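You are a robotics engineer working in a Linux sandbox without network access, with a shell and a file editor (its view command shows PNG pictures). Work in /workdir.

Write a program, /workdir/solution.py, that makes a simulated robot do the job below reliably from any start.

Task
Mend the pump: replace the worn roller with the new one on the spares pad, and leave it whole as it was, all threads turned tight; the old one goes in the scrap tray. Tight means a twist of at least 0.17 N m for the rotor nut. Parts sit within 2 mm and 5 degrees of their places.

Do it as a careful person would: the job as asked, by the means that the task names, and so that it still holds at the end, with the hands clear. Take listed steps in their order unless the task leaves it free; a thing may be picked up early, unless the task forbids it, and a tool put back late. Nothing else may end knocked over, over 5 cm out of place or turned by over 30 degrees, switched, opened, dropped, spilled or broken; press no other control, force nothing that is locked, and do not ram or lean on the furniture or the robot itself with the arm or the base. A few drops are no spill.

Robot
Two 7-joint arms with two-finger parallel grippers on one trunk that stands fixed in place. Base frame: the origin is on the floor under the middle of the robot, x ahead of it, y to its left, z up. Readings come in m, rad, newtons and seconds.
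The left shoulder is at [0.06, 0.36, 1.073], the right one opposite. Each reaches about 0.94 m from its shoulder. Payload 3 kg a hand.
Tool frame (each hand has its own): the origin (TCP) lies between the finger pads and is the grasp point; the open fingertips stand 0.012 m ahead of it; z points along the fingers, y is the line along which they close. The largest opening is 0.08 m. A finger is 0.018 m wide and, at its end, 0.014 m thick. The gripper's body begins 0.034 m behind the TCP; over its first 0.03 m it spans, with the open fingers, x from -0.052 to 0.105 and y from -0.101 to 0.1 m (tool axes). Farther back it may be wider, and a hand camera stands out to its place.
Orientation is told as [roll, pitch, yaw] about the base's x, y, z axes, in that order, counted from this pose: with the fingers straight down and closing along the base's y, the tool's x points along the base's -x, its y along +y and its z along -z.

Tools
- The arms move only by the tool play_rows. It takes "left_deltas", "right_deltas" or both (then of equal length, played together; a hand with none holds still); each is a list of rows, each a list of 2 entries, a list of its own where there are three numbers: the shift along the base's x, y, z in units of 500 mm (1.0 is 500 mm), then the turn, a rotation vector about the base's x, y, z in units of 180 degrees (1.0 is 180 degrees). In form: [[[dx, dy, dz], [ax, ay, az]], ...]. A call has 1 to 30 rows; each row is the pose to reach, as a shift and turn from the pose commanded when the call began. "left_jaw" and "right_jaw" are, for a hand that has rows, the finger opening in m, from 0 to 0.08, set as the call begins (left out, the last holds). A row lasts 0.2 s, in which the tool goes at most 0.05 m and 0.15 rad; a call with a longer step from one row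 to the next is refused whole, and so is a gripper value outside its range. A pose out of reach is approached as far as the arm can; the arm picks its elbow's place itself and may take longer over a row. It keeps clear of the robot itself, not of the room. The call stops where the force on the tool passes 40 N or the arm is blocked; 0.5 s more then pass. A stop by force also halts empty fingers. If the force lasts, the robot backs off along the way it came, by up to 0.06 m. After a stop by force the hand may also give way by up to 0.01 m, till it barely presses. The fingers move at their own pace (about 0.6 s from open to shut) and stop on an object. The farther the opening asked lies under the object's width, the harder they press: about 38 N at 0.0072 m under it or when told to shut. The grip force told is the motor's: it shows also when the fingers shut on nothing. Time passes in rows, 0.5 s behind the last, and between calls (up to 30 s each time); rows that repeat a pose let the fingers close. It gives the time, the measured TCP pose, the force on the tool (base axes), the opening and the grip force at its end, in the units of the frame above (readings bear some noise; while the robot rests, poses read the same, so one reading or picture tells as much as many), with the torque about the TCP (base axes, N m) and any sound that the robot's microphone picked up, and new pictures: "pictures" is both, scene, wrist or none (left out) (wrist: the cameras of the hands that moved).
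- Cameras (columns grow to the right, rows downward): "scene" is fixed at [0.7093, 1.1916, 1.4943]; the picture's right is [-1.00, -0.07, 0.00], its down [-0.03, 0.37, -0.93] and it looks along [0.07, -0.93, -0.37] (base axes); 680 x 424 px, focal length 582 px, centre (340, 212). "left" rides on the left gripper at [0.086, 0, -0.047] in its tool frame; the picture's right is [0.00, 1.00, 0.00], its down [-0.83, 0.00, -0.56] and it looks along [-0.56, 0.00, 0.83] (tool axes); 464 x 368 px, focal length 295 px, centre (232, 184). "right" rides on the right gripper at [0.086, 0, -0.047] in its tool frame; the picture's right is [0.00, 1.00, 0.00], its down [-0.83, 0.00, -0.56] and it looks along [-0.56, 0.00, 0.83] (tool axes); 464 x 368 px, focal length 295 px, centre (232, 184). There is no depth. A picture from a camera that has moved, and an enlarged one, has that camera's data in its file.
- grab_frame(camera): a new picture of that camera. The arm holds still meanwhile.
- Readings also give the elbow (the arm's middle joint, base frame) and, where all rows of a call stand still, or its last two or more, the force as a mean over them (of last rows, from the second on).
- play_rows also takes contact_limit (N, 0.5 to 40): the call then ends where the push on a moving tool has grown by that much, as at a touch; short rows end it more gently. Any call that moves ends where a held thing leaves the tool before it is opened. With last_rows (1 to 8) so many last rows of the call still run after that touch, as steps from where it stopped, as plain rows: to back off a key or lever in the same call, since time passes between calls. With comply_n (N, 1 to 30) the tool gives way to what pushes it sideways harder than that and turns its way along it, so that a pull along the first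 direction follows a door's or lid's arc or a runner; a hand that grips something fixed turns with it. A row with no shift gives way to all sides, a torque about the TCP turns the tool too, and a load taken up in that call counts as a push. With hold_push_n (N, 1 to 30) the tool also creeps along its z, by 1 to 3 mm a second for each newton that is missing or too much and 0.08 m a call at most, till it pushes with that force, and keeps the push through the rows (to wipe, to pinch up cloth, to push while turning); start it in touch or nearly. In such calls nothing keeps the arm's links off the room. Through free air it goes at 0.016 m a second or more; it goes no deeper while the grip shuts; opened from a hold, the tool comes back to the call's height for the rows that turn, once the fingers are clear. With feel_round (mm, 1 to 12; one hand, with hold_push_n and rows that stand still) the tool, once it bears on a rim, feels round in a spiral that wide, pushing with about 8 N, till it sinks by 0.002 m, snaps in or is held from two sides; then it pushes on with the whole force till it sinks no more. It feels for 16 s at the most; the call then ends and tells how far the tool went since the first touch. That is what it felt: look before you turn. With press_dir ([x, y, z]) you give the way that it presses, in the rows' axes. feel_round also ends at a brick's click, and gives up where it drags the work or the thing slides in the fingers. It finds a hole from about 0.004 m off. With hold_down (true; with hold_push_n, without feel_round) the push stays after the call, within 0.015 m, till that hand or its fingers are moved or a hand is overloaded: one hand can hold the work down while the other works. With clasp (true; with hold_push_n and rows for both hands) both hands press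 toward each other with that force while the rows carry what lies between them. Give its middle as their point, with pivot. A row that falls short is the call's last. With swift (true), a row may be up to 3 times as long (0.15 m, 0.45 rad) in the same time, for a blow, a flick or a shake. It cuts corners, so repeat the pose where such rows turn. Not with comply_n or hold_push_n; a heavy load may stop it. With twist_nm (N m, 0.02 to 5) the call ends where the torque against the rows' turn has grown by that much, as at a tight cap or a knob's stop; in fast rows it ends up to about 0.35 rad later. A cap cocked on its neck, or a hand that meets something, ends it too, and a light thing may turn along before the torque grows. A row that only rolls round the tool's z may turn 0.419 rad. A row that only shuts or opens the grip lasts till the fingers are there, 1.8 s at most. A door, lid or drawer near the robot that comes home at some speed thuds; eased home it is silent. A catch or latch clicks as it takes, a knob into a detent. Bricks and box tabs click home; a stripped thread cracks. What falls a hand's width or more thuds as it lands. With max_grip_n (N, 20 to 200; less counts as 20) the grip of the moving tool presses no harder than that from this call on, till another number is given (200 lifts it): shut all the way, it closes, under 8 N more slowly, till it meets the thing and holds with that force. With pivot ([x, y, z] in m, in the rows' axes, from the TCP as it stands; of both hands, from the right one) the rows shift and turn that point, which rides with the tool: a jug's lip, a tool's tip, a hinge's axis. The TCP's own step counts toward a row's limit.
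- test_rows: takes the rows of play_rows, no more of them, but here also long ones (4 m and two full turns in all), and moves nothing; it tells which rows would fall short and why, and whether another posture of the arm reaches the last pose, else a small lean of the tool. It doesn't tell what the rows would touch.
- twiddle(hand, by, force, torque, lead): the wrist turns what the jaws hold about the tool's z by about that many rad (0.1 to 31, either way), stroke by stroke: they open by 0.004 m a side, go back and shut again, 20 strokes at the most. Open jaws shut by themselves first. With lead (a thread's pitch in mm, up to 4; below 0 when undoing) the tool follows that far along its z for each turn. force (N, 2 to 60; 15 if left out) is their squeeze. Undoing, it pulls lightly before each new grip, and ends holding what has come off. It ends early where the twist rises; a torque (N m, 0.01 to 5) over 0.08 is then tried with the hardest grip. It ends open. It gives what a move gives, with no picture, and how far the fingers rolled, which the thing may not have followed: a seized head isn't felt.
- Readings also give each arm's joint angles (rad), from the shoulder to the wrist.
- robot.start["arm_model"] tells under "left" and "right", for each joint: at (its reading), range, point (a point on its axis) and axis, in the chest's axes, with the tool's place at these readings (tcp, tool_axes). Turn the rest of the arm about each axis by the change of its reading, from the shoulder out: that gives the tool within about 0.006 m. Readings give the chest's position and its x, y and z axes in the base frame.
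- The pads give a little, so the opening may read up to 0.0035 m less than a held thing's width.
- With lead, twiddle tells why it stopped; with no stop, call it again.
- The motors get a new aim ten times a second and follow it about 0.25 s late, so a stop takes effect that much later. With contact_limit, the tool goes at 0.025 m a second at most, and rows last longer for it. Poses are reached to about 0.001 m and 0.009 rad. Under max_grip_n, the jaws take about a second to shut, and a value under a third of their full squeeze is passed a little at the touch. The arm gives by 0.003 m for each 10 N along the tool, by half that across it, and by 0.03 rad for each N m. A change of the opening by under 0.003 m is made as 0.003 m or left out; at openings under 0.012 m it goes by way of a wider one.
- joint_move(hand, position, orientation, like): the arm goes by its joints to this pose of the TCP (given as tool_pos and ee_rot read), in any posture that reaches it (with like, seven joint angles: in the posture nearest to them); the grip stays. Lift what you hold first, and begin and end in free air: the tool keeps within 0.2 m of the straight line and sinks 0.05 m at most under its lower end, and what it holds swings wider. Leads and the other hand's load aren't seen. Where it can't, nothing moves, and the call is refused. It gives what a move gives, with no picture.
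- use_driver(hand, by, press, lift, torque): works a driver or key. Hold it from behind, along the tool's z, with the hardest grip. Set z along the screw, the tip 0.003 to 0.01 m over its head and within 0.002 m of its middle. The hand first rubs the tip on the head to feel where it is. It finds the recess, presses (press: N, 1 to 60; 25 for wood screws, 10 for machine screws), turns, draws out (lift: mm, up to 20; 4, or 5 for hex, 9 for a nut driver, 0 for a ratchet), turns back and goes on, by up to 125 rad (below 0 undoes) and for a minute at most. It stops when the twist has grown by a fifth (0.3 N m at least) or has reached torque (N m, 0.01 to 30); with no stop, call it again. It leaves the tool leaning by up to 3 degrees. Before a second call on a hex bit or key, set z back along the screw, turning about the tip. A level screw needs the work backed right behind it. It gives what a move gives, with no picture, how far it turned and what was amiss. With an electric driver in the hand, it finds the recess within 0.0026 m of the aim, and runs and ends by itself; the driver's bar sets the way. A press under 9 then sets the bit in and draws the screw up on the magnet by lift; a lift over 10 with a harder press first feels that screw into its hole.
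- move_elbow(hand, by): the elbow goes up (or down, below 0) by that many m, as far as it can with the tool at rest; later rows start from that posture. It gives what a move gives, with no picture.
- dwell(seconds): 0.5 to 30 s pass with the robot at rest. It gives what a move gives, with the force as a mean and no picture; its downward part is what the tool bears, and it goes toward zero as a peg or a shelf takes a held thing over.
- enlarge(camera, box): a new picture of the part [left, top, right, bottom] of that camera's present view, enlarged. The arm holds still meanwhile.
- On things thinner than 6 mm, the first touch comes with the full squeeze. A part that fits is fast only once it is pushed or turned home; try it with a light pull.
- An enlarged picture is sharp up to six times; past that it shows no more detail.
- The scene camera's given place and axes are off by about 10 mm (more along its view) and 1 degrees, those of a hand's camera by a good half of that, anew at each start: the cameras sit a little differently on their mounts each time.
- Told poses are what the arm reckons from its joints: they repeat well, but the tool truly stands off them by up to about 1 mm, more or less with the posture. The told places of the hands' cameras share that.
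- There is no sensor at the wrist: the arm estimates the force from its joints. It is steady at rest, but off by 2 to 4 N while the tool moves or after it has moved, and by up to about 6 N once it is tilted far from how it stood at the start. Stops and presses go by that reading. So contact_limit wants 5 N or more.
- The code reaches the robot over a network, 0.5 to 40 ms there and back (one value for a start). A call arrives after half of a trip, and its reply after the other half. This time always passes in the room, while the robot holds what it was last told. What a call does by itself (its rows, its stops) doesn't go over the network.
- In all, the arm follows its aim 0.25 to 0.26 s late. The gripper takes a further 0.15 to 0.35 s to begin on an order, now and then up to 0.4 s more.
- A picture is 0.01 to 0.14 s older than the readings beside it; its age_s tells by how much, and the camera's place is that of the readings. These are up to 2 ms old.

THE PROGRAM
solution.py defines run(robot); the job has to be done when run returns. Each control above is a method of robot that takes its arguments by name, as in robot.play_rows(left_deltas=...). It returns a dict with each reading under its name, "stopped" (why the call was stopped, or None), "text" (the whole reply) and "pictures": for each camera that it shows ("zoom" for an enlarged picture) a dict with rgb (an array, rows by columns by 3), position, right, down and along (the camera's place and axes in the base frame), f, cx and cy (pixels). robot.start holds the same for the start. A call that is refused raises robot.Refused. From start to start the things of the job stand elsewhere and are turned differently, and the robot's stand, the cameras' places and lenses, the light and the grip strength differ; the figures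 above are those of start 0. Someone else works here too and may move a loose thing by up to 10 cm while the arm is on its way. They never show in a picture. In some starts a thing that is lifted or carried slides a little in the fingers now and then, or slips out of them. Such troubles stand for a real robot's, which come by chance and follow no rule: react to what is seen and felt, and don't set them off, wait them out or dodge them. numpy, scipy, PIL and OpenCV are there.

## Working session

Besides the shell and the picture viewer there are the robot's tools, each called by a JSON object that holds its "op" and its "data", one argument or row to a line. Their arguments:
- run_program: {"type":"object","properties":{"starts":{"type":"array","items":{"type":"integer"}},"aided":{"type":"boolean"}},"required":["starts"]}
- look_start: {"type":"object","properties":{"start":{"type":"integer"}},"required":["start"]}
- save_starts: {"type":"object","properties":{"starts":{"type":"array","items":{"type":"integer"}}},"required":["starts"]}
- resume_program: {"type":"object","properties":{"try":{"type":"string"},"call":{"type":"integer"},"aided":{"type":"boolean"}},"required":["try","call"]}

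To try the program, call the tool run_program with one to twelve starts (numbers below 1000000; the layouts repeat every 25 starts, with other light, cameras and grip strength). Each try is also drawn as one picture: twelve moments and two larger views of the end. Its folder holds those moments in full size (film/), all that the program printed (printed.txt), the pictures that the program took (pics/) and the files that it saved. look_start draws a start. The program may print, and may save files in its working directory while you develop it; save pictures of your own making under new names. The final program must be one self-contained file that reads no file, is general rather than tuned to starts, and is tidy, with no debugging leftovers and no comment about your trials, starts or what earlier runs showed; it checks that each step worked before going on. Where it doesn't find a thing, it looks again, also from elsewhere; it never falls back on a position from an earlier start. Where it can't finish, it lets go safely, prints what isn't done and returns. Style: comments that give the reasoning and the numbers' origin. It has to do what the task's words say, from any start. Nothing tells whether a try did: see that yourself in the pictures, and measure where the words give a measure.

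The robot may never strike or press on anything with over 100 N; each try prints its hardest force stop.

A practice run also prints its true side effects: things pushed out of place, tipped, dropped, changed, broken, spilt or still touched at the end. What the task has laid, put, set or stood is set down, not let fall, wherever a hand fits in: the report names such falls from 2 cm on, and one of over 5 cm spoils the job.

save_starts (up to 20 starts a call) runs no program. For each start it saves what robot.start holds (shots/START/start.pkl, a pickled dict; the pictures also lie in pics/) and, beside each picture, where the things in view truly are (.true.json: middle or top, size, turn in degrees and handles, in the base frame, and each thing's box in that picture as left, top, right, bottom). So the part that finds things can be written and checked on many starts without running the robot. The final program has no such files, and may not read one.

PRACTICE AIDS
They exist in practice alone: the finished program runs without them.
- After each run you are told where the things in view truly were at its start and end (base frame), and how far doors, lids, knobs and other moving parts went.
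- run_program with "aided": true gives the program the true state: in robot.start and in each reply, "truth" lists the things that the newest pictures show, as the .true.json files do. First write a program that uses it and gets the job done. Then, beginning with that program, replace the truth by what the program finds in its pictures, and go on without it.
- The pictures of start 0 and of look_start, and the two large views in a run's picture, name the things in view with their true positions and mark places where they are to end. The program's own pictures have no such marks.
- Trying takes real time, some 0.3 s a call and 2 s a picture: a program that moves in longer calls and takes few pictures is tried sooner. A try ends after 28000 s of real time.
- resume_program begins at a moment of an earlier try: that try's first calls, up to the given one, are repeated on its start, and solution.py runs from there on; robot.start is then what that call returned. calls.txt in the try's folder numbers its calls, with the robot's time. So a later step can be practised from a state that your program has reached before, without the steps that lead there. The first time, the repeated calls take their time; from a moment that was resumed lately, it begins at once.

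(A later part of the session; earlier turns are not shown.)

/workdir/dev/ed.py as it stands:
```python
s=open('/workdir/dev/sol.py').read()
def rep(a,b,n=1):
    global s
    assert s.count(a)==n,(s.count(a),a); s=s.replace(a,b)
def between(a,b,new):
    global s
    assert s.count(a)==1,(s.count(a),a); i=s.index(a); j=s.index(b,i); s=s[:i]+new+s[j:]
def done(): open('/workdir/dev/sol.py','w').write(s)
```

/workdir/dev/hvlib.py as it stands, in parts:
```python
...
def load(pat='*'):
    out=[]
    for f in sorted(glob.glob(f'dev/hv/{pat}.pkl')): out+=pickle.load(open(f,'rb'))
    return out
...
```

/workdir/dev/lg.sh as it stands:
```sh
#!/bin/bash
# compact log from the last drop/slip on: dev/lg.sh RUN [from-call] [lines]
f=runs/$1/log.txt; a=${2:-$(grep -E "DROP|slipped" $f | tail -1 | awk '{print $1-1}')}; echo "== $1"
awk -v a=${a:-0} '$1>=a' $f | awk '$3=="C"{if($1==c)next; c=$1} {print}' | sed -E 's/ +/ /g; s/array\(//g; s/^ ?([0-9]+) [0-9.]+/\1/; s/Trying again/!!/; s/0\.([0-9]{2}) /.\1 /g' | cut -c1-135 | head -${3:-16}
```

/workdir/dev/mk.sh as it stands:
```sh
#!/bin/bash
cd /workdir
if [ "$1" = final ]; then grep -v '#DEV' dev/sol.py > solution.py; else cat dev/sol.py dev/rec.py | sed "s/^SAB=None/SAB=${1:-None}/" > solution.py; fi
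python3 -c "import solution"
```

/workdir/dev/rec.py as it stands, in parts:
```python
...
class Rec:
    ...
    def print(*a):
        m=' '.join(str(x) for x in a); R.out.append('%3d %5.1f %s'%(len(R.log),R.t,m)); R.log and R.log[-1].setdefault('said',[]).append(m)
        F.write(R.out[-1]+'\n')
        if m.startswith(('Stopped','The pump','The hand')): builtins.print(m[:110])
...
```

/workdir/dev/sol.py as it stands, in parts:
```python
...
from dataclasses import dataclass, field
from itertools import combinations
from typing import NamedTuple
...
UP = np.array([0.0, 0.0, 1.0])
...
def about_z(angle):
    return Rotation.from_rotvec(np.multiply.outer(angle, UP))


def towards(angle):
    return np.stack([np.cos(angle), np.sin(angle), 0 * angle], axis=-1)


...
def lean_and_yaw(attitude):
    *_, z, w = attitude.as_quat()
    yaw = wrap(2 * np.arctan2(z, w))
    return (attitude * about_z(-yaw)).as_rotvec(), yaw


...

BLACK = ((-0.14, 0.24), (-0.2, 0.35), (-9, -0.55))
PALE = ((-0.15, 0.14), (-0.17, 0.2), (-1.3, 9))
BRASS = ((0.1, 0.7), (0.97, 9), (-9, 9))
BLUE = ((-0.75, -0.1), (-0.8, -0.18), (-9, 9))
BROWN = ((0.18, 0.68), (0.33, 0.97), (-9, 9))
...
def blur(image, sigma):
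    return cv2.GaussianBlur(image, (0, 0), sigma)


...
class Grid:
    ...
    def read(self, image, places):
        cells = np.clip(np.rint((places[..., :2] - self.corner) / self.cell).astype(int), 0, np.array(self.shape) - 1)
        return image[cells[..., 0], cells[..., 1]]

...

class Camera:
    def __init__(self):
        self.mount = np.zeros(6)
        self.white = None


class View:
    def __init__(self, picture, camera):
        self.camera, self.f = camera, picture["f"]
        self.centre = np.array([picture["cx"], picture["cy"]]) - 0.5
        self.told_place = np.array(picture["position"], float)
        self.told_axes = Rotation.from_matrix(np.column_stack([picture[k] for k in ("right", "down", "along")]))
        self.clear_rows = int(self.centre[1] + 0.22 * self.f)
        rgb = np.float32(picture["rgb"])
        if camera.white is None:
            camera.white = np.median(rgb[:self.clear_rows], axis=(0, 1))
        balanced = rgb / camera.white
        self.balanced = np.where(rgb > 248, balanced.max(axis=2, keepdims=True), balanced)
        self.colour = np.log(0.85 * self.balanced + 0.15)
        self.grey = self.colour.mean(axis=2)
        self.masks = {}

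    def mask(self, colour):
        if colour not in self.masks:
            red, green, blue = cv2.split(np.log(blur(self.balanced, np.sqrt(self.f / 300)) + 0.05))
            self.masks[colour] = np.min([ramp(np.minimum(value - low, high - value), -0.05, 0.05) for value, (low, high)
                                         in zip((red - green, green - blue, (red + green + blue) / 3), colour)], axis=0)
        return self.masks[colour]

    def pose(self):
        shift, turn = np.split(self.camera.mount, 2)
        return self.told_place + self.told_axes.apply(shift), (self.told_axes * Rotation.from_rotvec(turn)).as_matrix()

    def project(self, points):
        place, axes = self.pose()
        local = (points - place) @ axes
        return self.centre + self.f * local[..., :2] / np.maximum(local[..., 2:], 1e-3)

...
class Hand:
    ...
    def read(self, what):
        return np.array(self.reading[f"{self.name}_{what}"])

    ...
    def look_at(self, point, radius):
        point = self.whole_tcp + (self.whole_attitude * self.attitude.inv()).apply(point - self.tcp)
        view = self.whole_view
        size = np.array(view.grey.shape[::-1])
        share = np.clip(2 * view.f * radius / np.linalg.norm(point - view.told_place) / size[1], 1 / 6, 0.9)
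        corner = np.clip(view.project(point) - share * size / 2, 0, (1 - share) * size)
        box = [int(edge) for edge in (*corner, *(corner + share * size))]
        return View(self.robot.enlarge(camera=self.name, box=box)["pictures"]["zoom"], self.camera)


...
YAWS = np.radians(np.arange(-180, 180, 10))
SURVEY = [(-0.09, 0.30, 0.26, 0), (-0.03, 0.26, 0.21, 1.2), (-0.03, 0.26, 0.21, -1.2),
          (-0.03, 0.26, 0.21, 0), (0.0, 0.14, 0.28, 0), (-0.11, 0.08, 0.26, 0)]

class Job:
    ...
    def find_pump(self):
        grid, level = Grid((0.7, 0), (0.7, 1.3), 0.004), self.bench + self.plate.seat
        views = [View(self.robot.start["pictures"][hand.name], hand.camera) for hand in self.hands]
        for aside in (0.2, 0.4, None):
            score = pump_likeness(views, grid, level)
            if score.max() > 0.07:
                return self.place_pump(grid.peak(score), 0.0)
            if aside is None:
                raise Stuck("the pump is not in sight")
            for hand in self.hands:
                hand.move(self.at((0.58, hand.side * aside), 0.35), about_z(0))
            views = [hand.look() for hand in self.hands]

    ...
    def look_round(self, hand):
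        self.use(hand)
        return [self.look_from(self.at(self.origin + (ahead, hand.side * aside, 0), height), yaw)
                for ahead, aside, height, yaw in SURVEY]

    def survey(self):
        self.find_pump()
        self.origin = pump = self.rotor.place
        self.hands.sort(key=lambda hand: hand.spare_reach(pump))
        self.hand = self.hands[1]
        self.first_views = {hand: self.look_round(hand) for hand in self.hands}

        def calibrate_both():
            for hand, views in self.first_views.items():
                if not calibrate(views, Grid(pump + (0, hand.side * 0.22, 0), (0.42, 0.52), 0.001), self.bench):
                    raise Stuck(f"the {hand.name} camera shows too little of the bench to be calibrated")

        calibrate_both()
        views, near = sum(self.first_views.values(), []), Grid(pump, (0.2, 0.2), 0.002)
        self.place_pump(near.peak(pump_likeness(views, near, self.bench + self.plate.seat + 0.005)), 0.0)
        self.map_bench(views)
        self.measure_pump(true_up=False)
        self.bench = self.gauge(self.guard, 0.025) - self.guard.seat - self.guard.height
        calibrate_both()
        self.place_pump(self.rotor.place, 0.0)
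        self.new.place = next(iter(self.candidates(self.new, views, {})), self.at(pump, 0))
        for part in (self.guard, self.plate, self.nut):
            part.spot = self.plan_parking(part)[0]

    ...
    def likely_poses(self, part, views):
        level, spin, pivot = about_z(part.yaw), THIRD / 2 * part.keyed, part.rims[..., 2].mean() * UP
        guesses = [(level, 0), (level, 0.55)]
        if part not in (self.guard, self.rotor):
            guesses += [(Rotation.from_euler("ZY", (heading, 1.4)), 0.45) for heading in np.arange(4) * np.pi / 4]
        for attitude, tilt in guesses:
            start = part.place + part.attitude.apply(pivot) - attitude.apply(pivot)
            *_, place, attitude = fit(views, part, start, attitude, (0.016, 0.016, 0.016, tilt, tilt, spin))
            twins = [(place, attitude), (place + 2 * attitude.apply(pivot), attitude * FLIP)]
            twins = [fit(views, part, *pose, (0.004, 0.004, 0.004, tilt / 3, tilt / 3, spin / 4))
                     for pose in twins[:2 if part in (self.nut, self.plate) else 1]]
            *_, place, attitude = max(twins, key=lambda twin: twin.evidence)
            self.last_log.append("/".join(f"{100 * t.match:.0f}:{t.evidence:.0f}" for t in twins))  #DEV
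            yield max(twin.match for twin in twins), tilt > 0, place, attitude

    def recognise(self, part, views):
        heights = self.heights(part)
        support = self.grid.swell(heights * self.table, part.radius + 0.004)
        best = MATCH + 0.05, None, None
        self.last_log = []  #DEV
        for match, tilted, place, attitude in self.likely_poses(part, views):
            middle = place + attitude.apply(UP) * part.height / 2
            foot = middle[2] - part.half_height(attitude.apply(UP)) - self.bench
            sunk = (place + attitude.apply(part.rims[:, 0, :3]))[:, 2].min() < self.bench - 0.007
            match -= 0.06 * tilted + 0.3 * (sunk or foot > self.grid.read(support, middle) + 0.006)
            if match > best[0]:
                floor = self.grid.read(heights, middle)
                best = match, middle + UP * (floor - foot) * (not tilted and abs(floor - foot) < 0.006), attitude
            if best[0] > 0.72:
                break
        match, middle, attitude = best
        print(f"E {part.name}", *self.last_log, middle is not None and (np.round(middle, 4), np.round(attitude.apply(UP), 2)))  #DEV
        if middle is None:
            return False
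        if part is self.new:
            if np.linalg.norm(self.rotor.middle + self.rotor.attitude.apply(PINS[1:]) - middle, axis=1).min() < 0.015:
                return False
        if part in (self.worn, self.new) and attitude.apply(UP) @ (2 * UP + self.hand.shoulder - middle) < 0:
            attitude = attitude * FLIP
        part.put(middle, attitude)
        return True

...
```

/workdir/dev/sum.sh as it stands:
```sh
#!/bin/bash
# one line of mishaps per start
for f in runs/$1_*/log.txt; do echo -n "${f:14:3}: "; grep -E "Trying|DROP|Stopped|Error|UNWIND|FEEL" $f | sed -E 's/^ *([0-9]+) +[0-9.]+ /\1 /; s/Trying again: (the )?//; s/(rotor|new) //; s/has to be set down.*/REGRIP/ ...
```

```bash
cd /workdir; cat > dev/t_chroma.py <<'E'
import sys,pickle,glob,re,numpy as np,cv2; sys.path.insert(0,'dev')
import sol
from sol import UP,towards
W=pickle.load(open('/tmp/W.pk','rb')); S={}
geo={'guard':(0.009,0.104,0.011,0.088),'rotor nut':(0.008,0.014,0.0122,0.009),'rotor plate':(0.018,0.005,0.013,0.011),'worn roller':(0.007,0.028,0.0104,0.02),'new roller':(0.007,0.028,0.0104,0.02),'rotor':(0.014,0,0,0)}
def chroma(v,pts):
    b=np.log(sol.blur(v.balanced,np.sqrt(v.f/300))+0.05); p=np.int32(v.project(pts)); p=np.clip(p,0,[463,367]); c=np.median(b[p[:,1],p[:,0]],axis=0); return [c[0]-c[1],c[1]-c[2],c.mean()]
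for f in sorted(glob.glob('runs/02[6-9]_*/data.pkl')+glob.glob('runs/03*/data.pkl')):
    D=pickle.load(open(f,'rb')); last=None
    for l in D['log']:
        if l['call']=='enlarge':
            for s in l.get('said',[]):
                m=re.match(r'M ([a-z ]+) \[(.*?)\].*q(\S+)',s)
                if m and float(m[3])>0.55:
                    h=l['args']['camera']; c=sol.Camera(); c.mount=l['mount']; c.white=W[f[5:17],h]; v=sol.View(l['rep']['pictures']['zoom'],c)
                    P=np.array(m[2].split(),float); r,z,r2,z2=geo[m[1]]
                    S.setdefault(m[1]+' top',[]).append(chroma(v,P+r*towards(np.arange(12)*.52)+z*UP))
                    if r2:
                        d=v.told_place-P; a=np.arctan2(d[1],d[0])
                        S.setdefault(m[1]+' side',[]).append(chroma(v,P+r2*towards(a+np.linspace(-.8,.8,7))+z2*UP))
        if l['call']=='grab_frame' and l['tag'].startswith('find'):
            h=l['args']['camera']; c=sol.Camera(); c.white=W[f[5:17],h]; v=sol.View(l['rep']['pictures'][h],c)
            for t in l['rep'].get('truth') or []:
                if t['name'] in('scrap tray','spares pad'):
                    P=np.array(t['centre']); P[2]=0.874; x,y=v.project(P)
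                    if 30<x<430 and 30<y<230: S.setdefault(t['name'],[]).append(chroma(v,P+0.01*towards(np.arange(6))))
pickle.dump(S,open('/tmp/S.pk','wb'))
for k,v in sorted(S.items()):
    v=np.array(v); print('%-18s %4d'%(k,len(v)),*[np.round(np.percentile(v[:,i],[0,2,50,98,100]),2) for i in range(3)])
E
python3 dev/t_chroma.py
```

```text
guard side          245 [-0.13 -0.07  0.06  0.17  0.2 ] [-0.1  -0.05  0.04  0.13  0.16] [-1.83 -1.71 -1.32 -1.02 -0.84]
guard top           245 [-0.14 -0.12  0.09  0.17  0.19] [-0.09 -0.07  0.15  0.27  0.34] [-2.13 -2.03 -1.41  0.17  0.33]
new roller side     109 [-0.15 -0.14  0.04  0.09  0.1 ] [-0.09 -0.05  0.07  0.13  0.2 ] [-0.68 -0.66 -0.19  0.78  0.88]
new roller top      109 [-0.16 -0.15  0.05  0.09  0.1 ] [-0.09 -0.04  0.07  0.14  0.16] [-0.43 -0.4   0.02  0.85  1.01]
rotor nut side      156 [-0.45 -0.24  0.22  0.41  0.48] [-0.06  0.56  0.96  1.46  1.59] [-1.95 -1.81 -1.22 -0.67  0.16]
rotor nut top       156 [0.04 0.19 0.34 0.41 0.44] [-0.05  1.1   1.65  1.82  1.88] [-1.71 -1.64 -0.95 -0.52  0.53]
rotor plate side    206 [-0.74 -0.7  -0.52 -0.39 -0.34] [-0.73 -0.69 -0.53 -0.45 -0.4 ] [-1.96 -1.87 -1.44 -0.95 -0.7 ]
rotor plate top     206 [-0.49 -0.48 -0.28 -0.12 -0.1 ] [-0.53 -0.52 -0.37 -0.27 -0.2 ] [-1.37 -1.23 -0.91 -0.41 -0.26]
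rotor top           212 [-0.2  -0.14  0.06  0.2   0.35] [-0.11 -0.06  0.08  0.3   0.33] [-0.97 -0.8  -0.5   1.23  1.34]
scrap tray          265 [0.68 0.77 0.97 1.27 1.39] [-0.04 -0.02  0.05  0.13  0.19] [-0.78 -0.63 -0.16  0.11  0.19]
spares pad          238 [-0.73 -0.69 -0.63 -0.58 -0.56] [0.23 0.23 0.27 0.37 0.41] [-1.   -0.75 -0.17  0.03  0.11]
worn roller side     50 [0.3  0.33 0.47 0.6  0.89] [0.55 0.6  0.76 0.88 0.89] [-1.81 -1.78 -1.33 -0.83 -0.73]
worn roller top      50 [0.29 0.3  0.4  0.51 0.55] [0.41 0.47 0.71 0.81 0.83] [-1.42 -1.41 -1.09 -0.55 -0.52]
```

```bash
cd /workdir; cat > /tmp/e.py <<'E'
exec(open('/workdir/dev/ed.py').read())
between("class Camera:","    def mask(self, colour):",'''class Camera:
    def __init__(self):
        self.mount = np.zeros(6)
        self.white = np.ones(3, np.float32)

    def balance(self, views):
        self.white = np.float32(np.median([view.rgb[:view.clear_rows] for view in views], axis=(0, 1, 2)))


class View:
    def __init__(self, picture, camera):
        self.camera, self.rgb, self.f = camera, np.asarray(picture["rgb"]), picture["f"]
        self.centre = np.array([picture["cx"], picture["cy"]]) - 0.5
        self.told_place = np.array(picture["position"], float)
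        self.told_axes = Rotation.from_matrix(np.column_stack([picture[k] for k in ("right", "down", "along")]))
        self.clear_rows = int(self.centre[1] + 0.22 * self.f)
        self.masks = {}

    @cached_property
    def balanced(self):
        balanced = np.float32(self.rgb) / self.camera.white
        return np.where(self.rgb > 248, balanced.max(axis=2, keepdims=True), balanced)

    @cached_property
    def colour(self):
        return np.log(0.85 * self.balanced + 0.15)

    @cached_property
    def grey(self):
        return self.colour.mean(axis=2)

''')
rep("from itertools import","from functools import cached_property\nfrom itertools import")
rep("size = np.array(view.grey.shape[::-1])","size = np.array(view.rgb.shape[1::-1])")
rep("""        for aside in (0.2, 0.4, None):
            score =""","""        for aside in (0.2, 0.4, None):
            for view in views:
                view.camera.balance([view])
            score =""")
rep("""        self.first_views = {hand: self.look_round(hand) for hand in self.hands}
""","""        self.first_views = {hand: self.look_round(hand) for hand in self.hands}
        for hand, views in self.first_views.items():
            hand.camera.balance(views)
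""")
rep("""SURVEY = [(-0.09, 0.30, 0.26, 0), (-0.03, 0.26, 0.21, 1.2), (-0.03, 0.26, 0.21, -1.2),
          (-0.03, 0.26, 0.21, 0),""","""SURVEY = [(-0.09, 0.30, 0.26, 0), (-0.03, 0.32, 0.11, 2.35), (-0.03, 0.32, 0.11, -0.8), (-0.03, 0.26, 0.21, -1.2),
          (-0.03, 0.26, 0.21, 1.2), (-0.03, 0.26, 0.21, 0),""")
rep("BLACK = ((-0.14, 0.24), (-0.2, 0.35), (-9, -0.55))","BLACK = ((-0.2, 0.26), (-0.2, 0.38), (-9, -0.55))")
rep("PALE = ((-0.15, 0.14), (-0.17, 0.2), (-1.3, 9))","PALE = ((-0.22, 0.16), (-0.17, 0.22), (-1.3, 9))")
rep("BLUE = ((-0.75, -0.1), (-0.8, -0.18), (-9, 9))","BLUE = ((-0.8, -0.06), (-0.8, -0.15), (-9, 9))")
done()
E
python3 /tmp/e.py; python3 - <<'E'
import pickle,numpy as np,sys; sys.path.insert(0,'/workdir/dev')
import sol
D=pickle.load(open('/workdir/runs/031_start193/data.pkl','rb'))
class R: start=D['start']
J=sol.Job(R); print(J.hands[0].roll_range,J.hands[1].roll_range)
E
dev/lg.sh 031_start193 332 8; dev/lg.sh 031_start194 180 4;  dev/lg.sh 031_start194 228 16
```

```text
[-3.64774  2.07694] [-2.07694  3.64774]
== 031_start193
333 M rotor nut [0.8021 0.1201 0.9771] d[0.1 0.4] yaw 0.000 q0.82
337 E guard 70:19 82:19 ([0.8301, 0.4843, 0.9215]), [-0.04, -0.01, 1. ]))
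337 true [0.828, 0.484, 0.922] tilt 0 yaw -90.0 ok
337 P guard [0.828 0.484 0.966] [-0. -2. 1.] cost .28 0.28
340 M guard [0.8322 0.4846 0.8695] d[-0.1 -0.4] yaw 0.000 q0.35
340 !!: the guard is no longer where it was.
343 M rotor nut [0.8022 0.1198 0.9771] d[ 0.1 -0.3] yaw -0.003 q0.82
347 E guard 77:20 ([0.8278, 0.4839, 0.9221]), [0., 0., 1.]))
== 031_start194
187 L new roller 32.7 32.0
188 FEEL stopped in row 8 (left hand): it sank and bears again, or is held from two sides; the commanded pose is now the measured one [
194 G new roller 0.9614 None
198 M rotor [0.7524 0.0186 0.9336] d[-0.8 0.1] yaw -0.003 q0.96
== 031_start194
228 M rotor plate [0.7527 0.0191 0.9616] d[-0.1 0.1] yaw -0.010 q0.81
232 E rotor nut 97:26/19:19 ([0.7931, 0.1474, 0.8776]), [0., 0., 1.]))
232 true [0.793, 0.149, 0.877] tilt 0 yaw 16.0 ok
232 P rotor nut [0.793 0.147 0.885] [-90. 0. 0.] cost .31 0.31
235 M rotor nut [0.7898 0.1454 0.8706] d[-3.2 -1.9] yaw -3.021 q0.00
235 !!: the rotor nut is no longer where it was.
238 M rotor plate [0.7524 0.0192 0.9616] d[-0.3 0.1] yaw -0.007 q0.83
242 E rotor nut 0:2/0:0 9:4/10:4 0:3/0:4 0:3/0:3 0:3/8:2 0:5/0:4 False
242 true [0.845, 0.15, 0.877] tilt 0 yaw 16.0 REJECTED
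249 C rotor nut [0.844 0.149 0.871] 0.42
253 E rotor nut 98:26/48:16 ([0.8454, 0.1488, 0.8776]), [0., 0., 1.]))
253 true [0.845, 0.15, 0.877] tilt 0 yaw 16.0 ok
253 P rotor nut [0.845 .15 0.884] [-80. -10. 0.] cost .78 0.78
256 M rotor nut [0.8449 0.1479 0.8706] d[-0.5 -0.8] yaw -3.021 q0.96
262 !!: the rotor nut has to be set down and taken squarely.
262 P rotor nut [0.842 0.216 0.885] [20. 0. 0.] cost .25 0.25
```

```bash
cd /workdir; cat > /tmp/e.py <<'E'
exec(open('/workdir/dev/ed.py').read())
rep("""(-0.03, 0.32, 0.11, 2.35), (-0.03, 0.32, 0.11, -0.8), (-0.03, 0.26, 0.21, -1.2),
          (-0.03, 0.26, 0.21, 1.2),""","""(-0.03, 0.32, 0.11, -2.35), (-0.03, 0.32, 0.11, 0.8), (-0.03, 0.26, 0.21, 1.2),
          (-0.03, 0.26, 0.21, -1.2),""")
rep("(ahead, hand.side * aside, 0), height), yaw)","(ahead, hand.side * aside, 0), height), hand.side * yaw)")
rep("""            yield max(twin.match for twin in twins), tilt > 0, place, attitude
""","""            if attitude.apply(UP)[2] > 0.99:
                place, attitude = place + attitude.apply(pivot) - pivot, about_z(lean_and_yaw(attitude)[1])
            yield max(twin.match for twin in twins) - 0.06 * (tilt > 0), place, attitude
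""")
rep("for match, tilted, place, attitude in self.likely_poses(part, views):","for match, place, attitude in self.likely_poses(part, views):")
rep("match -= 0.06 * tilted + 0.3 * (sunk","match -= 0.3 * (sunk")
rep("""                best = match, middle + UP * (floor - foot) * (not tilted and abs(floor - foot) < 0.006), attitude
""","""                stands = abs(attitude.apply(UP)[2]) > 0.99 and abs(floor - foot) < 0.006
                best = match, middle + UP * (floor - foot) * stands, attitude
""")
done()
E
python3 /tmp/e.py; dev/mk.sh
```

```text
(no output)
```

{"op": "run_program", "data": {
  "starts": [197,200,201,202,203,204,205,206,207,208,209,210],
  "aided": true
}}

```text
start 197: the program ran to its end; ended at 835 s after 435 calls; force stops 0; side effects: none; picture: runs/032_start197/film.png
truly, at the start (base frame, m): roller middle [0.817, 0.144, 0.947], turned -90.0 degrees; roller middle [0.817, 0.096, 0.947], turned -90.0 degrees; roller middle [0.83, 0.359, 0.884], turned 130.0 degrees; rotor plate middle [0.796, 0.12, 0.969], turned -90.0 degrees; rotor nut middle [0.803, 0.12, 0.984], turned -90.0 degrees; pump guard middle [0.803, 0.12, 0.972], turned -90.0 degrees; worn roller middle [0.775, 0.12, 0.947], turned -90.0 degrees; scrap top [0.768, -0.08, 0.874], turned -90.0 degrees; scrap tray middle [0.768, -0.08, 0.882], turned -90.0 degrees
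truly, at the end (base frame, m): roller middle [0.817, 0.144, 0.947], turned -90.0 degrees; roller middle [0.775, 0.12, 0.947], turned 41.0 degrees; rotor plate middle [0.796, 0.12, 0.97], turned -90.0 degrees; rotor nut middle [0.912, 0.459, 0.882], turned -101.0 degrees; pump guard middle [0.739, 0.495, 0.922], turned -90.0 degrees; worn roller middle [0.772, -0.08, 0.888], turned -89.0 degrees; scrap top [0.768, -0.08, 0.874], turned -90.0 degrees
truly, parts that move: left lab cupboard door turns from 0 (shut) to 108 (open) degrees: 0 at the start, 0 to 0 on the way, 0 at the end; right lab cupboard door turns from 0 (shut) to 108 (open) degrees: 0 at the start, 0 to 0 on the way, 0 at the end
Stopped: there is no room for the hand at the rotor nut. Not done: refit and tighten the rotor nut; refit the

start 200: the program ran to its end; ended at 643 s after 368 calls; force stops 0; side effects: none; picture: runs/032_start200/film.png
truly, at the start (base frame, m): roller middle [0.817, 0.144, 0.947], turned -90.0 degrees; roller middle [0.817, 0.096, 0.947], turned -90.0 degrees; roller middle [0.851, 0.29, 0.884], turned 70.0 degrees; rotor plate middle [0.796, 0.12, 0.969], turned -90.0 degrees; rotor nut middle [0.803, 0.12, 0.984], turned -90.0 degrees; pump guard middle [0.803, 0.12, 0.972], turned -90.0 degrees; worn roller middle [0.775, 0.12, 0.947], turned -90.0 degrees; scrap top [0.768, -0.08, 0.874], turned -90.0 degrees; spares pad middle [0.758, 0.3, 0.871], turned -90.0 degrees; scrap tray middle [0.768, -0.08, 0.882], turned -90.0 degrees
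truly, at the end (base frame, m): roller middle [0.817, 0.144, 0.947], turned -90.0 degrees; roller middle [0.817, 0.096, 0.947], turned -90.0 degrees; roller middle [0.775, 0.12, 0.947], turned 47.0 degrees; rotor plate middle [0.796, 0.12, 0.969], turned -90.0 degrees; rotor nut middle [0.803, 0.12, 0.984], turned 170.0 degrees; pump guard middle [0.803, 0.12, 0.972], turned -90.0 degrees; worn roller middle [0.77, -0.08, 0.888], turned -90.0 degrees; scrap top [0.768, -0.08, 0.874], turned -90.0 degrees
truly, parts that move: left lab cupboard door turns from 0 (shut) to 108 (open) degrees: 0 at the start, 0 to 0 on the way, 0 at the end; right lab cupboard door turns from 0 (shut) to 108 (open) degrees: 0 at the start, 0 to 0 on the way, 0 at the end
The pump is mended.

start 201: the program ran to its end; ended at 640 s after 380 calls; force stops 0; side effects: none; picture: runs/032_start201/film.png
truly, at the start (base frame, m): roller middle [0.717, -0.006, 0.947], turned -90.0 degrees; roller middle [0.717, -0.054, 0.947], turned -90.0 degrees; roller middle [0.753, 0.168, 0.884], turned -36.0 degrees; rotor plate middle [0.696, -0.03, 0.969], turned -90.0 degrees; rotor nut middle [0.703, -0.03, 0.984], turned -90.0 degrees; pump guard middle [0.703, -0.03, 0.972], turned -90.0 degrees; worn roller middle [0.675, -0.03, 0.947], turned -90.0 degrees; scrap top [0.668, -0.23, 0.874], turned -90.0 degrees; spares pad middle [0.658, 0.15, 0.871], turned -90.0 degrees; scrap tray middle [0.668, -0.23, 0.882], turned -90.0 degrees
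truly, at the end (base frame, m): roller middle [0.717, -0.006, 0.947], turned -90.0 degrees; roller middle [0.717, -0.054, 0.947], turned -90.0 degrees; roller middle [0.675, -0.03, 0.947], turned -37.0 degrees; rotor plate middle [0.696, -0.03, 0.969], turned -90.0 degrees; rotor nut middle [0.703, -0.03, 0.984], turned 161.0 degrees; pump guard middle [0.703, -0.03, 0.972], turned -90.0 degrees; worn roller middle [0.671, -0.229, 0.888], turned -100.0 degrees; scrap top [0.668, -0.23, 0.874], turned -90.0 degrees
truly, parts that move: left lab cupboard door turns from 0 (shut) to 108 (open) degrees: 0 at the start, 0 to 0 on the way, 0 at the end; right lab cupboard door turns from 0 (shut) to 108 (open) degrees: 0 at the start, 0 to 0 on the way, 0 at the end
The pump is mended.

start 202: the program ran to its end; ended at 647 s after 383 calls; force stops 0; side effects: none; picture: runs/032_start202/film.png
truly, at the start (base frame, m): roller middle [0.817, 0.144, 0.947], turned -90.0 degrees; roller middle [0.817, 0.096, 0.947], turned -90.0 degrees; roller middle [0.744, 0.235, 0.884], turned -115.0 degrees; rotor plate middle [0.796, 0.12, 0.969], turned -90.0 degrees; rotor nut middle [0.803, 0.12, 0.984], turned -90.0 degrees; pump guard middle [0.803, 0.12, 0.972], turned -90.0 degrees; worn roller middle [0.775, 0.12, 0.947], turned -90.0 degrees; scrap top [0.768, -0.08, 0.874], turned -90.0 degrees
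truly, at the end (base frame, m): roller middle [0.817, 0.144, 0.947], turned -90.0 degrees; roller middle [0.817, 0.096, 0.947], turned -90.0 degrees; roller middle [0.775, 0.12, 0.947], turned -54.0 degrees; rotor plate middle [0.796, 0.12, 0.969], turned -90.0 degrees; rotor nut middle [0.803, 0.12, 0.984], turned 169.0 degrees; pump guard middle [0.803, 0.12, 0.972], turned -90.0 degrees; worn roller middle [0.771, -0.079, 0.888], turned -89.0 degrees; scrap top [0.768, -0.08, 0.874], turned -90.0 degrees
truly, parts that move: left lab cupboard door turns from 0 (shut) to 108 (open) degrees: 0 at the start, 0 to 0 on the way, 0 at the end; right lab cupboard door turns from 0 (shut) to 108 (open) degrees: 0 at the start, 0 to 0 on the way, 0 at the end
The pump is mended.

start 203: the program ran to its end; ended at 612 s after 357 calls; force stops 0; side effects: none; picture: runs/032_start203/film.png
truly, at the start (base frame, m): roller middle [0.717, 0.144, 0.947], turned -90.0 degrees; roller middle [0.717, 0.096, 0.947], turned -90.0 degrees; roller middle [0.786, 0.242, 0.884], turned 120.0 degrees; rotor plate middle [0.696, 0.12, 0.969], turned -90.0 degrees; rotor nut middle [0.703, 0.12, 0.984], turned -90.0 degrees; pump guard middle [0.703, 0.12, 0.972], turned -90.0 degrees; worn roller middle [0.675, 0.12, 0.947], turned -90.0 degrees; scrap top [0.668, -0.08, 0.874], turned -90.0 degrees; spares pad middle [0.658, 0.3, 0.871], turned -90.0 degrees; scrap tray middle [0.668, -0.08, 0.882], turned -90.0 degrees
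truly, at the end (base frame, m): roller middle [0.716, 0.144, 0.947], turned -90.0 degrees; roller middle [0.716, 0.096, 0.947], turned -90.0 degrees; roller middle [0.674, 0.12, 0.947], turned -150.0 degrees; rotor plate middle [0.695, 0.12, 0.97], turned -90.0 degrees; rotor nut middle [0.703, 0.12, 0.985], turned -81.0 degrees; pump guard middle [0.703, 0.12, 0.972], turned -90.0 degrees; worn roller middle [0.669, -0.08, 0.888], turned -90.0 degrees; scrap top [0.668, -0.08, 0.874], turned -90.0 degrees; spares pad middle [0.658, 0.3, 0.871], turned -90.0 degrees
truly, parts that move: left lab cupboard door turns from 0 (shut) to 108 (open) degrees: 0 at the start, 0 to 0 on the way, 0 at the end; right lab cupboard door turns from 0 (shut) to 108 (open) degrees: 0 at the start, 0 to 0 on the way, 0 at the end
The pump is mended.

start 204: the program ran to its end; ended at 628 s after 360 calls; force stops 0; side effects: none; picture: runs/032_start204/film.png
truly, at the start (base frame, m): roller middle [0.767, -0.006, 0.947], turned -90.0 degrees; roller middle [0.767, -0.054, 0.947], turned -90.0 degrees; roller middle [0.747, -0.146, 0.884], turned 105.0 degrees; rotor plate middle [0.746, -0.03, 0.969], turned -90.0 degrees; rotor nut middle [0.753, -0.03, 0.984], turned -90.0 degrees; pump guard middle [0.753, -0.03, 0.972], turned -90.0 degrees; worn roller middle [0.725, -0.03, 0.947], turned -90.0 degrees; scrap top [0.718, -0.23, 0.874], turned -90.0 degrees; scrap tray middle [0.718, -0.23, 0.882], turned -90.0 degrees; spares pad middle [0.708, 0.15, 0.871], turned -90.0 degrees
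truly, at the end (base frame, m): roller middle [0.767, -0.006, 0.947], turned -90.0 degrees; roller middle [0.725, -0.03, 0.947], turned 25.0 degrees; rotor plate middle [0.746, -0.03, 0.969], turned -90.0 degrees; rotor nut middle [0.753, -0.03, 0.984], turned 159.0 degrees; pump guard middle [0.753, -0.03, 0.972], turned -91.0 degrees; worn roller middle [0.72, -0.228, 0.888], turned -100.0 degrees; scrap top [0.718, -0.23, 0.874], turned -90.0 degrees
truly, parts that move: right lab cupboard door turns from 0 (shut) to 108 (open) degrees: 0 at the start, 0 to 0 on the way, 0 at the end
The pump is mended.

start 205: the program ran to its end; ended at 794 s after 477 calls; force stops 0; side effects: none; picture: runs/032_start205/film.png
truly, at the start (base frame, m): roller middle [0.767, 0.144, 0.947], turned -90.0 degrees; roller middle [0.767, 0.096, 0.947], turned -90.0 degrees; roller middle [0.673, 0.226, 0.884], turned 121.0 degrees; rotor plate middle [0.746, 0.12, 0.969], turned -90.0 degrees; rotor nut middle [0.753, 0.12, 0.984], turned -90.0 degrees; pump guard middle [0.753, 0.12, 0.972], turned -90.0 degrees; worn roller middle [0.725, 0.12, 0.947], turned -90.0 degrees; scrap top [0.718, -0.08, 0.874], turned -90.0 degrees; spares pad middle [0.708, 0.3, 0.871], turned -90.0 degrees; scrap tray middle [0.718, -0.08, 0.882], turned -90.0 degrees
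truly, at the end (base frame, m): roller middle [0.766, 0.144, 0.947], turned -90.0 degrees; roller middle [0.767, 0.096, 0.947], turned -90.0 degrees; roller middle [0.725, 0.12, 0.947], turned -129.0 degrees; rotor plate middle [0.745, 0.12, 0.969], turned -90.0 degrees; rotor nut middle [0.753, 0.12, 0.984], turned 169.0 degrees; pump guard middle [0.753, 0.12, 0.972], turned -90.0 degrees; worn roller middle [0.719, -0.08, 0.888], turned -91.0 degrees; scrap top [0.718, -0.08, 0.874], turned -90.0 degrees
truly, parts that move: left lab cupboard door turns from 0 (shut) to 108 (open) degrees: 0 at the start, 0 to 0 on the way, 0 at the end; right lab cupboard door turns from 0 (shut) to 108 (open) degrees: 0 at the start, 0 to 0 on the way, 0 at the end
The pump is mended.

start 206: the program ran to its end; ended at 645 s after 374 calls; force stops 0; side effects: none; picture: runs/032_start206/film.png
truly, at the start (base frame, m): roller middle [0.767, 0.144, 0.947], turned -90.0 degrees; roller middle [0.767, 0.096, 0.947], turned -90.0 degrees; roller middle [0.665, 0.224, 0.884], turned 156.0 degrees; rotor plate middle [0.746, 0.12, 0.969], turned -90.0 degrees; rotor nut middle [0.753, 0.12, 0.984], turned -90.0 degrees; pump guard middle [0.753, 0.12, 0.972], turned -90.0 degrees; worn roller middle [0.725, 0.12, 0.947], turned -90.0 degrees; scrap top [0.718, -0.08, 0.874], turned -90.0 degrees; scrap tray middle [0.718, -0.08, 0.882], turned -90.0 degrees; spares pad middle [0.708, 0.3, 0.871], turned -90.0 degrees
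truly, at the end (base frame, m): roller middle [0.767, 0.144, 0.947], turned -90.0 degrees; roller middle [0.767, 0.096, 0.947], turned -90.0 degrees; roller middle [0.725, 0.12, 0.947], turned -173.0 degrees; rotor plate middle [0.746, 0.12, 0.969], turned -90.0 degrees; rotor nut middle [0.753, 0.12, 0.984], turned -178.0 degrees; pump guard middle [0.753, 0.12, 0.972], turned -90.0 degrees; worn roller middle [0.721, -0.08, 0.888], turned -90.0 degrees; scrap top [0.718, -0.08, 0.874], turned -90.0 degrees
truly, parts that move: left lab cupboard door turns from 0 (shut) to 108 (open) degrees: 0 at the start, 0 to 0 on the way, 0 at the end; right lab cupboard door turns from 0 (shut) to 108 (open) degrees: 0 at the start, 0 to 0 on the way, 0 at the end
The pump is mended.

start 207: the program ran to its end; ended at 521 s after 308 calls; force stops 0; side effects: none; picture: runs/032_start207/film.png
truly, at the start (base frame, m): roller middle [0.717, -0.006, 0.947], turned -90.0 degrees; roller middle [0.717, -0.054, 0.947], turned -90.0 degrees; roller middle [0.587, 0.105, 0.884], turned 175.0 degrees; rotor plate middle [0.696, -0.03, 0.969], turned -90.0 degrees; rotor nut middle [0.703, -0.03, 0.984], turned -90.0 degrees; pump guard middle [0.703, -0.03, 0.972], turned -90.0 degrees; worn roller middle [0.675, -0.03, 0.947], turned -90.0 degrees; scrap top [0.668, -0.23, 0.874], turned -90.0 degrees; spares pad middle [0.658, 0.15, 0.871], turned -90.0 degrees; scrap tray middle [0.668, -0.23, 0.882], turned -90.0 degrees; peristaltic pump middle [0.695, -0.03, 0.93], turned -90.0 degrees
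truly, at the end (base frame, m): roller middle [0.717, -0.006, 0.947], turned -90.0 degrees; roller middle [0.717, -0.055, 0.947], turned -90.0 degrees; roller middle [0.675, -0.03, 0.947], turned 174.0 degrees; rotor plate middle [0.696, -0.03, 0.97], turned -90.0 degrees; rotor nut middle [0.658, 0.141, 0.88], turned -35.0 degrees; pump guard middle [0.819, -0.355, 0.922], turned -90.0 degrees; worn roller middle [0.671, -0.232, 0.888], turned -88.0 degrees; scrap top [0.668, -0.23, 0.874], turned -90.0 degrees
truly, parts that move: left lab cupboard door turns from 0 (shut) to 108 (open) degrees: 0 at the start, 0 to 0 on the way, 0 at the end; right lab cupboard door turns from 0 (shut) to 108 (open) degrees: 0 at the start, 0 to 0 on the way, 0 at the end
Stopped: the rotor nut is not to be found. Not done: refit and tighten the rotor nut; refit the guard.

start 208: the program ran to its end; ended at 613 s after 365 calls; force stops 0; side effects: none; picture: runs/032_start208/film.png
truly, at the start (base frame, m): roller middle [0.717, -0.056, 0.947], turned -90.0 degrees; roller middle [0.717, -0.104, 0.947], turned -90.0 degrees; roller middle [0.584, -0.061, 0.884], turned -66.0 degrees; rotor plate middle [0.696, -0.08, 0.969], turned -90.0 degrees; rotor nut middle [0.703, -0.08, 0.984], turned -90.0 degrees; pump guard middle [0.703, -0.08, 0.972], turned -90.0 degrees; worn roller middle [0.675, -0.08, 0.947], turned -90.0 degrees; scrap top [0.668, -0.28, 0.874], turned -90.0 degrees; spares pad middle [0.658, 0.1, 0.871], turned -90.0 degrees; peristaltic pump middle [0.695, -0.08, 0.93], turned -90.0 degrees
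truly, at the end (base frame, m): roller middle [0.717, -0.056, 0.947], turned -90.0 degrees; roller middle [0.717, -0.104, 0.947], turned -90.0 degrees; roller middle [0.675, -0.08, 0.947], turned -66.0 degrees; rotor plate middle [0.696, -0.08, 0.969], turned -90.0 degrees; rotor nut middle [0.703, -0.08, 0.984], turned 159.0 degrees; pump guard middle [0.703, -0.08, 0.972], turned -91.0 degrees; worn roller middle [0.67, -0.279, 0.888], turned -100.0 degrees; scrap top [0.669, -0.28, 0.874], turned -90.0 degrees; scrap tray middle [0.669, -0.28, 0.882], turned -90.0 degrees
truly, parts that move: left lab cupboard door turns from 0 (shut) to 108 (open) degrees: 0 at the start, 0 to 0 on the way, 0 at the end; right lab cupboard door turns from 0 (shut) to 108 (open) degrees: 0 at the start, 0 to 0 on the way, 0 at the end
The pump is mended.

start 209: the program ran to its end; ended at 856 s after 509 calls; force stops 0; side effects: none; picture: runs/032_start209/film.png
truly, at the start (base frame, m): roller middle [0.717, 0.094, 0.947], turned -90.0 degrees; roller middle [0.717, 0.046, 0.947], turned -90.0 degrees; roller middle [0.715, 0.347, 0.884], turned -115.0 degrees; rotor plate middle [0.696, 0.07, 0.969], turned -90.0 degrees; rotor nut middle [0.703, 0.07, 0.984], turned -90.0 degrees; pump guard middle [0.703, 0.07, 0.972], turned -90.0 degrees; worn roller middle [0.675, 0.07, 0.947], turned -90.0 degrees; scrap top [0.668, -0.13, 0.874], turned -90.0 degrees; scrap tray middle [0.668, -0.13, 0.882], turned -90.0 degrees; spares pad middle [0.658, 0.25, 0.871], turned -90.0 degrees
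truly, at the end (base frame, m): roller middle [0.717, 0.094, 0.947], turned -90.0 degrees; roller middle [0.675, 0.07, 0.947], turned -24.0 degrees; rotor plate middle [0.696, 0.07, 0.969], turned -90.0 degrees; rotor nut middle [0.703, 0.07, 0.984], turned 64.0 degrees; pump guard middle [0.703, 0.07, 0.972], turned -98.0 degrees; worn roller middle [0.671, -0.132, 0.888], turned -63.0 degrees; scrap top [0.668, -0.13, 0.874], turned -90.0 degrees
truly, parts that move: left lab cupboard door turns from 0 (shut) to 108 (open) degrees: 0 at the start, 0 to 0 on the way, 0 at the end; right lab cupboard door turns from 0 (shut) to 108 (open) degrees: 0 at the start, 0 to 0 on the way, 0 at the end
The pump is mended.

start 210: the program ran to its end; ended at 532 s after 311 calls; force stops 0; side effects: none; picture: runs/032_start210/film.png
truly, at the start (base frame, m): roller middle [0.717, 0.044, 0.947], turned -90.0 degrees; roller middle [0.717, -0.004, 0.947], turned -90.0 degrees; roller middle [0.606, 0.219, 0.886], turned -72.0 degrees; rotor plate middle [0.696, 0.02, 0.969], turned -90.0 degrees; rotor nut middle [0.703, 0.02, 0.984], turned -90.0 degrees; pump guard middle [0.703, 0.02, 0.972], turned -90.0 degrees; worn roller middle [0.675, 0.02, 0.947], turned -90.0 degrees; scrap top [0.668, -0.18, 0.874], turned -90.0 degrees; spares pad middle [0.649, 0.196, 0.871], turned -97.0 degrees; scrap tray middle [0.668, -0.18, 0.882], turned -90.0 degrees
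truly, at the end (base frame, m): roller middle [0.717, 0.044, 0.947], turned -90.0 degrees; roller middle [0.675, 0.02, 0.947], turned -71.0 degrees; rotor plate middle [0.696, 0.02, 0.969], turned -90.0 degrees; rotor nut middle [0.736, 0.151, 0.877], turned 18.0 degrees; pump guard middle [0.77, 0.403, 0.922], turned -90.0 degrees; worn roller middle [0.67, -0.178, 0.888], turned -89.0 degrees; scrap top [0.669, -0.18, 0.874], turned -90.0 degrees
truly, parts that move: left lab cupboard door turns from 0 (shut) to 108 (open) degrees: 0 at the start, 0 to 0 on the way, 0 at the end; right lab cupboard door turns from 0 (shut) to 108 (open) degrees: 0 at the start, 0 to 0 on the way, 0 at the end
Stopped: the rotor nut is not to be found. Not done: refit and tighten the rotor nut; refit the guard.
```

```bash
cd /workdir; dev/sum.sh 032; grep -h " true \[" runs/032_*/log.txt | grep -v tilt | sed -E 's/.*\[//; s/\]//' | awk '{printf "%.1f ", sqrt($1*$1+$2*$2)}'; echo; dev/lg.sh 032_start207 215 14;  dev/lg.sh 032_start210 215 16; grep -E " (L|G|T|H) " runs/032_start203/log.txt runs/032_start209/log.txt | cut -d: -f2 | cut -c1-100
```

```text
197: 271 nut SLIP;291 nut SLIP;335 nut MOVED;352 nut SLIP;364 there is no room for the hand at the nut;374 there is no room for the hand at the nut;384 there is no room for the hand at the nut;394 there is no room for the hand at the nut;407 nut MOVED;413 there is no room for the hand at the nut;423 there is no room for the hand at the nut;433 there is no room for the hand at the nut;433 Stopped: there is no room for the hand at the ;
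200: 
201: 205 FEEL stopped in row 8 (left hand): it sank and;
202: 
203: 
204: 
205: 68 guard SLIP;154 nut SLIP;246 roller MOVED;273 roller REGRIP;
206: 
207: 306 Stopped: the nut is not to be found. Not done:;
208: 
209: 191 roller REGRIP;274 nut SLIP;289 nut MOVED;334 nut SLIP;354 nut SLIP;
210: 205 FEEL stopped in row 8 (left hand): it sank and;309 Stopped: the nut is not to be found. Not done:;
0.4 0.5 0.2 0.2 0.4 0.2 0.2 0.6 0.6 0.6 0.3 0.1 0.4 0.1 
== 032_start207
217 E rotor plate 91:72/82:56 ([ 0.7995, -0.1549, 0.8783]), [0., 0., 1.]))
217 true [0.793, -0.152, 0.878] tilt 0 yaw -100.0 ok
217 P rotor plate [ 0.8 -0.155 0.889] [-10. 0. 0.] cost .28 0.28
220 M rotor plate [ 0.7996 -0.1542 0.8703] d[0.1 0.6] yaw -0.166 q0.87
227 H -1.0 [-1. -0.7 0.2] q0.52
233 L rotor plate -0.3 -0.4
239 G rotor plate 0.9774 None
243 M rotor plate [ 0.702 -0.0321 0.9613] d[-0.3 0.1] yaw 0.003 q0.78
247 E rotor nut 36:25/18:18 35:26/19:18 11:13/0:13 19:18/47:25 19:19/34:23 37:22/19:18 False
247 true [0.658, 0.141, 0.88] tilt 0 yaw -35.0 REJECTED
258 E rotor nut 0:10/0:10 0:13/0:14 0:14/0:11 0:13/0:11 0:12/0:11 0:12/0:13 False
258 true [0.658, 0.141, 0.88] tilt 0 yaw -35.0 REJECTED
262 E rotor nut 24:25/29:17 24:24/10:19 11:14/0:13 0:15/24:22 24:26/10:19 36:25/20:19 False
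262 true [0.658, 0.141, 0.88] tilt 0 yaw -35.0 REJECTED
== 032_start210
215 M rotor [0.7032 0.0206 0.9333] d[-0.3 -0.1] yaw 0.004 q0.91
216 M new roller [0.6753 0.0207 0.9333] d[0.2 0.2] yaw 0.004 q0.62
218 M rotor [0.7032 0.0206 0.9333] d[0. 0.] yaw 0.003 q0.91
222 E rotor plate 95:73/90:59 ([0.7357, 0.2516, 0.8783]), [0., 0., 1.]))
222 true [0.731, 0.245, 0.878] tilt 0 yaw -40.0 ok
222 P rotor plate [0.736 0.252 0.889] [50. 0. 0.] cost .30 0.30
225 M rotor plate [0.7359 0.2509 0.8703] d[ 0.2 -0.6] yaw 0.866 q0.87
234 H -0.1 [-0.6 0.9 0.4] q0.54
238 L rotor plate 0.6 0.6
244 G rotor plate 0.9778 None
248 M rotor plate [0.703 0.021 0.9613] d[-0.1 0.4] yaw 0.004 q0.81
252 E rotor nut 23:23/30:17 24:23/0:18 27:16/37:22 34:24/18:18 28:24/19:18 23:23/18:18 False
252 true [0.736, 0.151, 0.877] tilt 0 yaw 18.0 REJECTED
263 E rotor nut 0:7/0:8 0:10/0:11 0:9/0:8 0:9/0:9 0:10/0:11 0:9/0:11 False
263 true [0.736, 0.151, 0.877] tilt 0 yaw 18.0 REJECTED
267 E rotor nut 36:25/20:17 23:24/0:18 10:15/20:16 12:24/9:18 36:23/0:18 12:17/10:16 False
 49  82.3 G guard 1.0245 None
196 345.3 L new roller 31.9 25.2
198 352.1 L new roller -0.1 -0.2
204 363.7 G new roller 0.9614 None
225 391.5 H 0.0 [-0.4  0.4  0.4] q0.57
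229 401.7 L rotor plate 0.7 0.6
235 411.9 G rotor plate 0.9779 None
258 450.8 L rotor nut 0.8 0.8
305 534.0 T 1.38  f34.8 0.01
312 541.1 T 0.06 stopped in row 3 (left hand)
319 548.2 T 0.14 stopped in row 4 (left hand)
325 557.4 G rotor nut 0.9922 None
348 597.1 L guard 0.7 0.6
354 607.2 G guard 1.0244 snap
 49  81.9 G guard 1.0235 None
218 378.1 L new roller 31.3 1.8
224 388.7 G new roller 0.9605 None
247 417.1 H 0.2 [-0.6  0.1 -0.1] q0.60
251 427.4 L rotor plate 0.6 0.6
257 437.5 G rotor plate 0.9772 None
400 677.1 L rotor nut 0.8 0.8
449 758.3 T 0.77 stopped in row 17 (left hand)
456 774.1 T 1.37  f42.9 0.08
463 786.8 T 1.12 stopped in row 25 (left hand)
470 793.5 T 0.02 stopped in row 2 (left hand)
476 802.5 G rotor nut 0.9909 None
500 842.0 L guard 0.6 0.3
506 851.2 G guard 1.0234 snap
```

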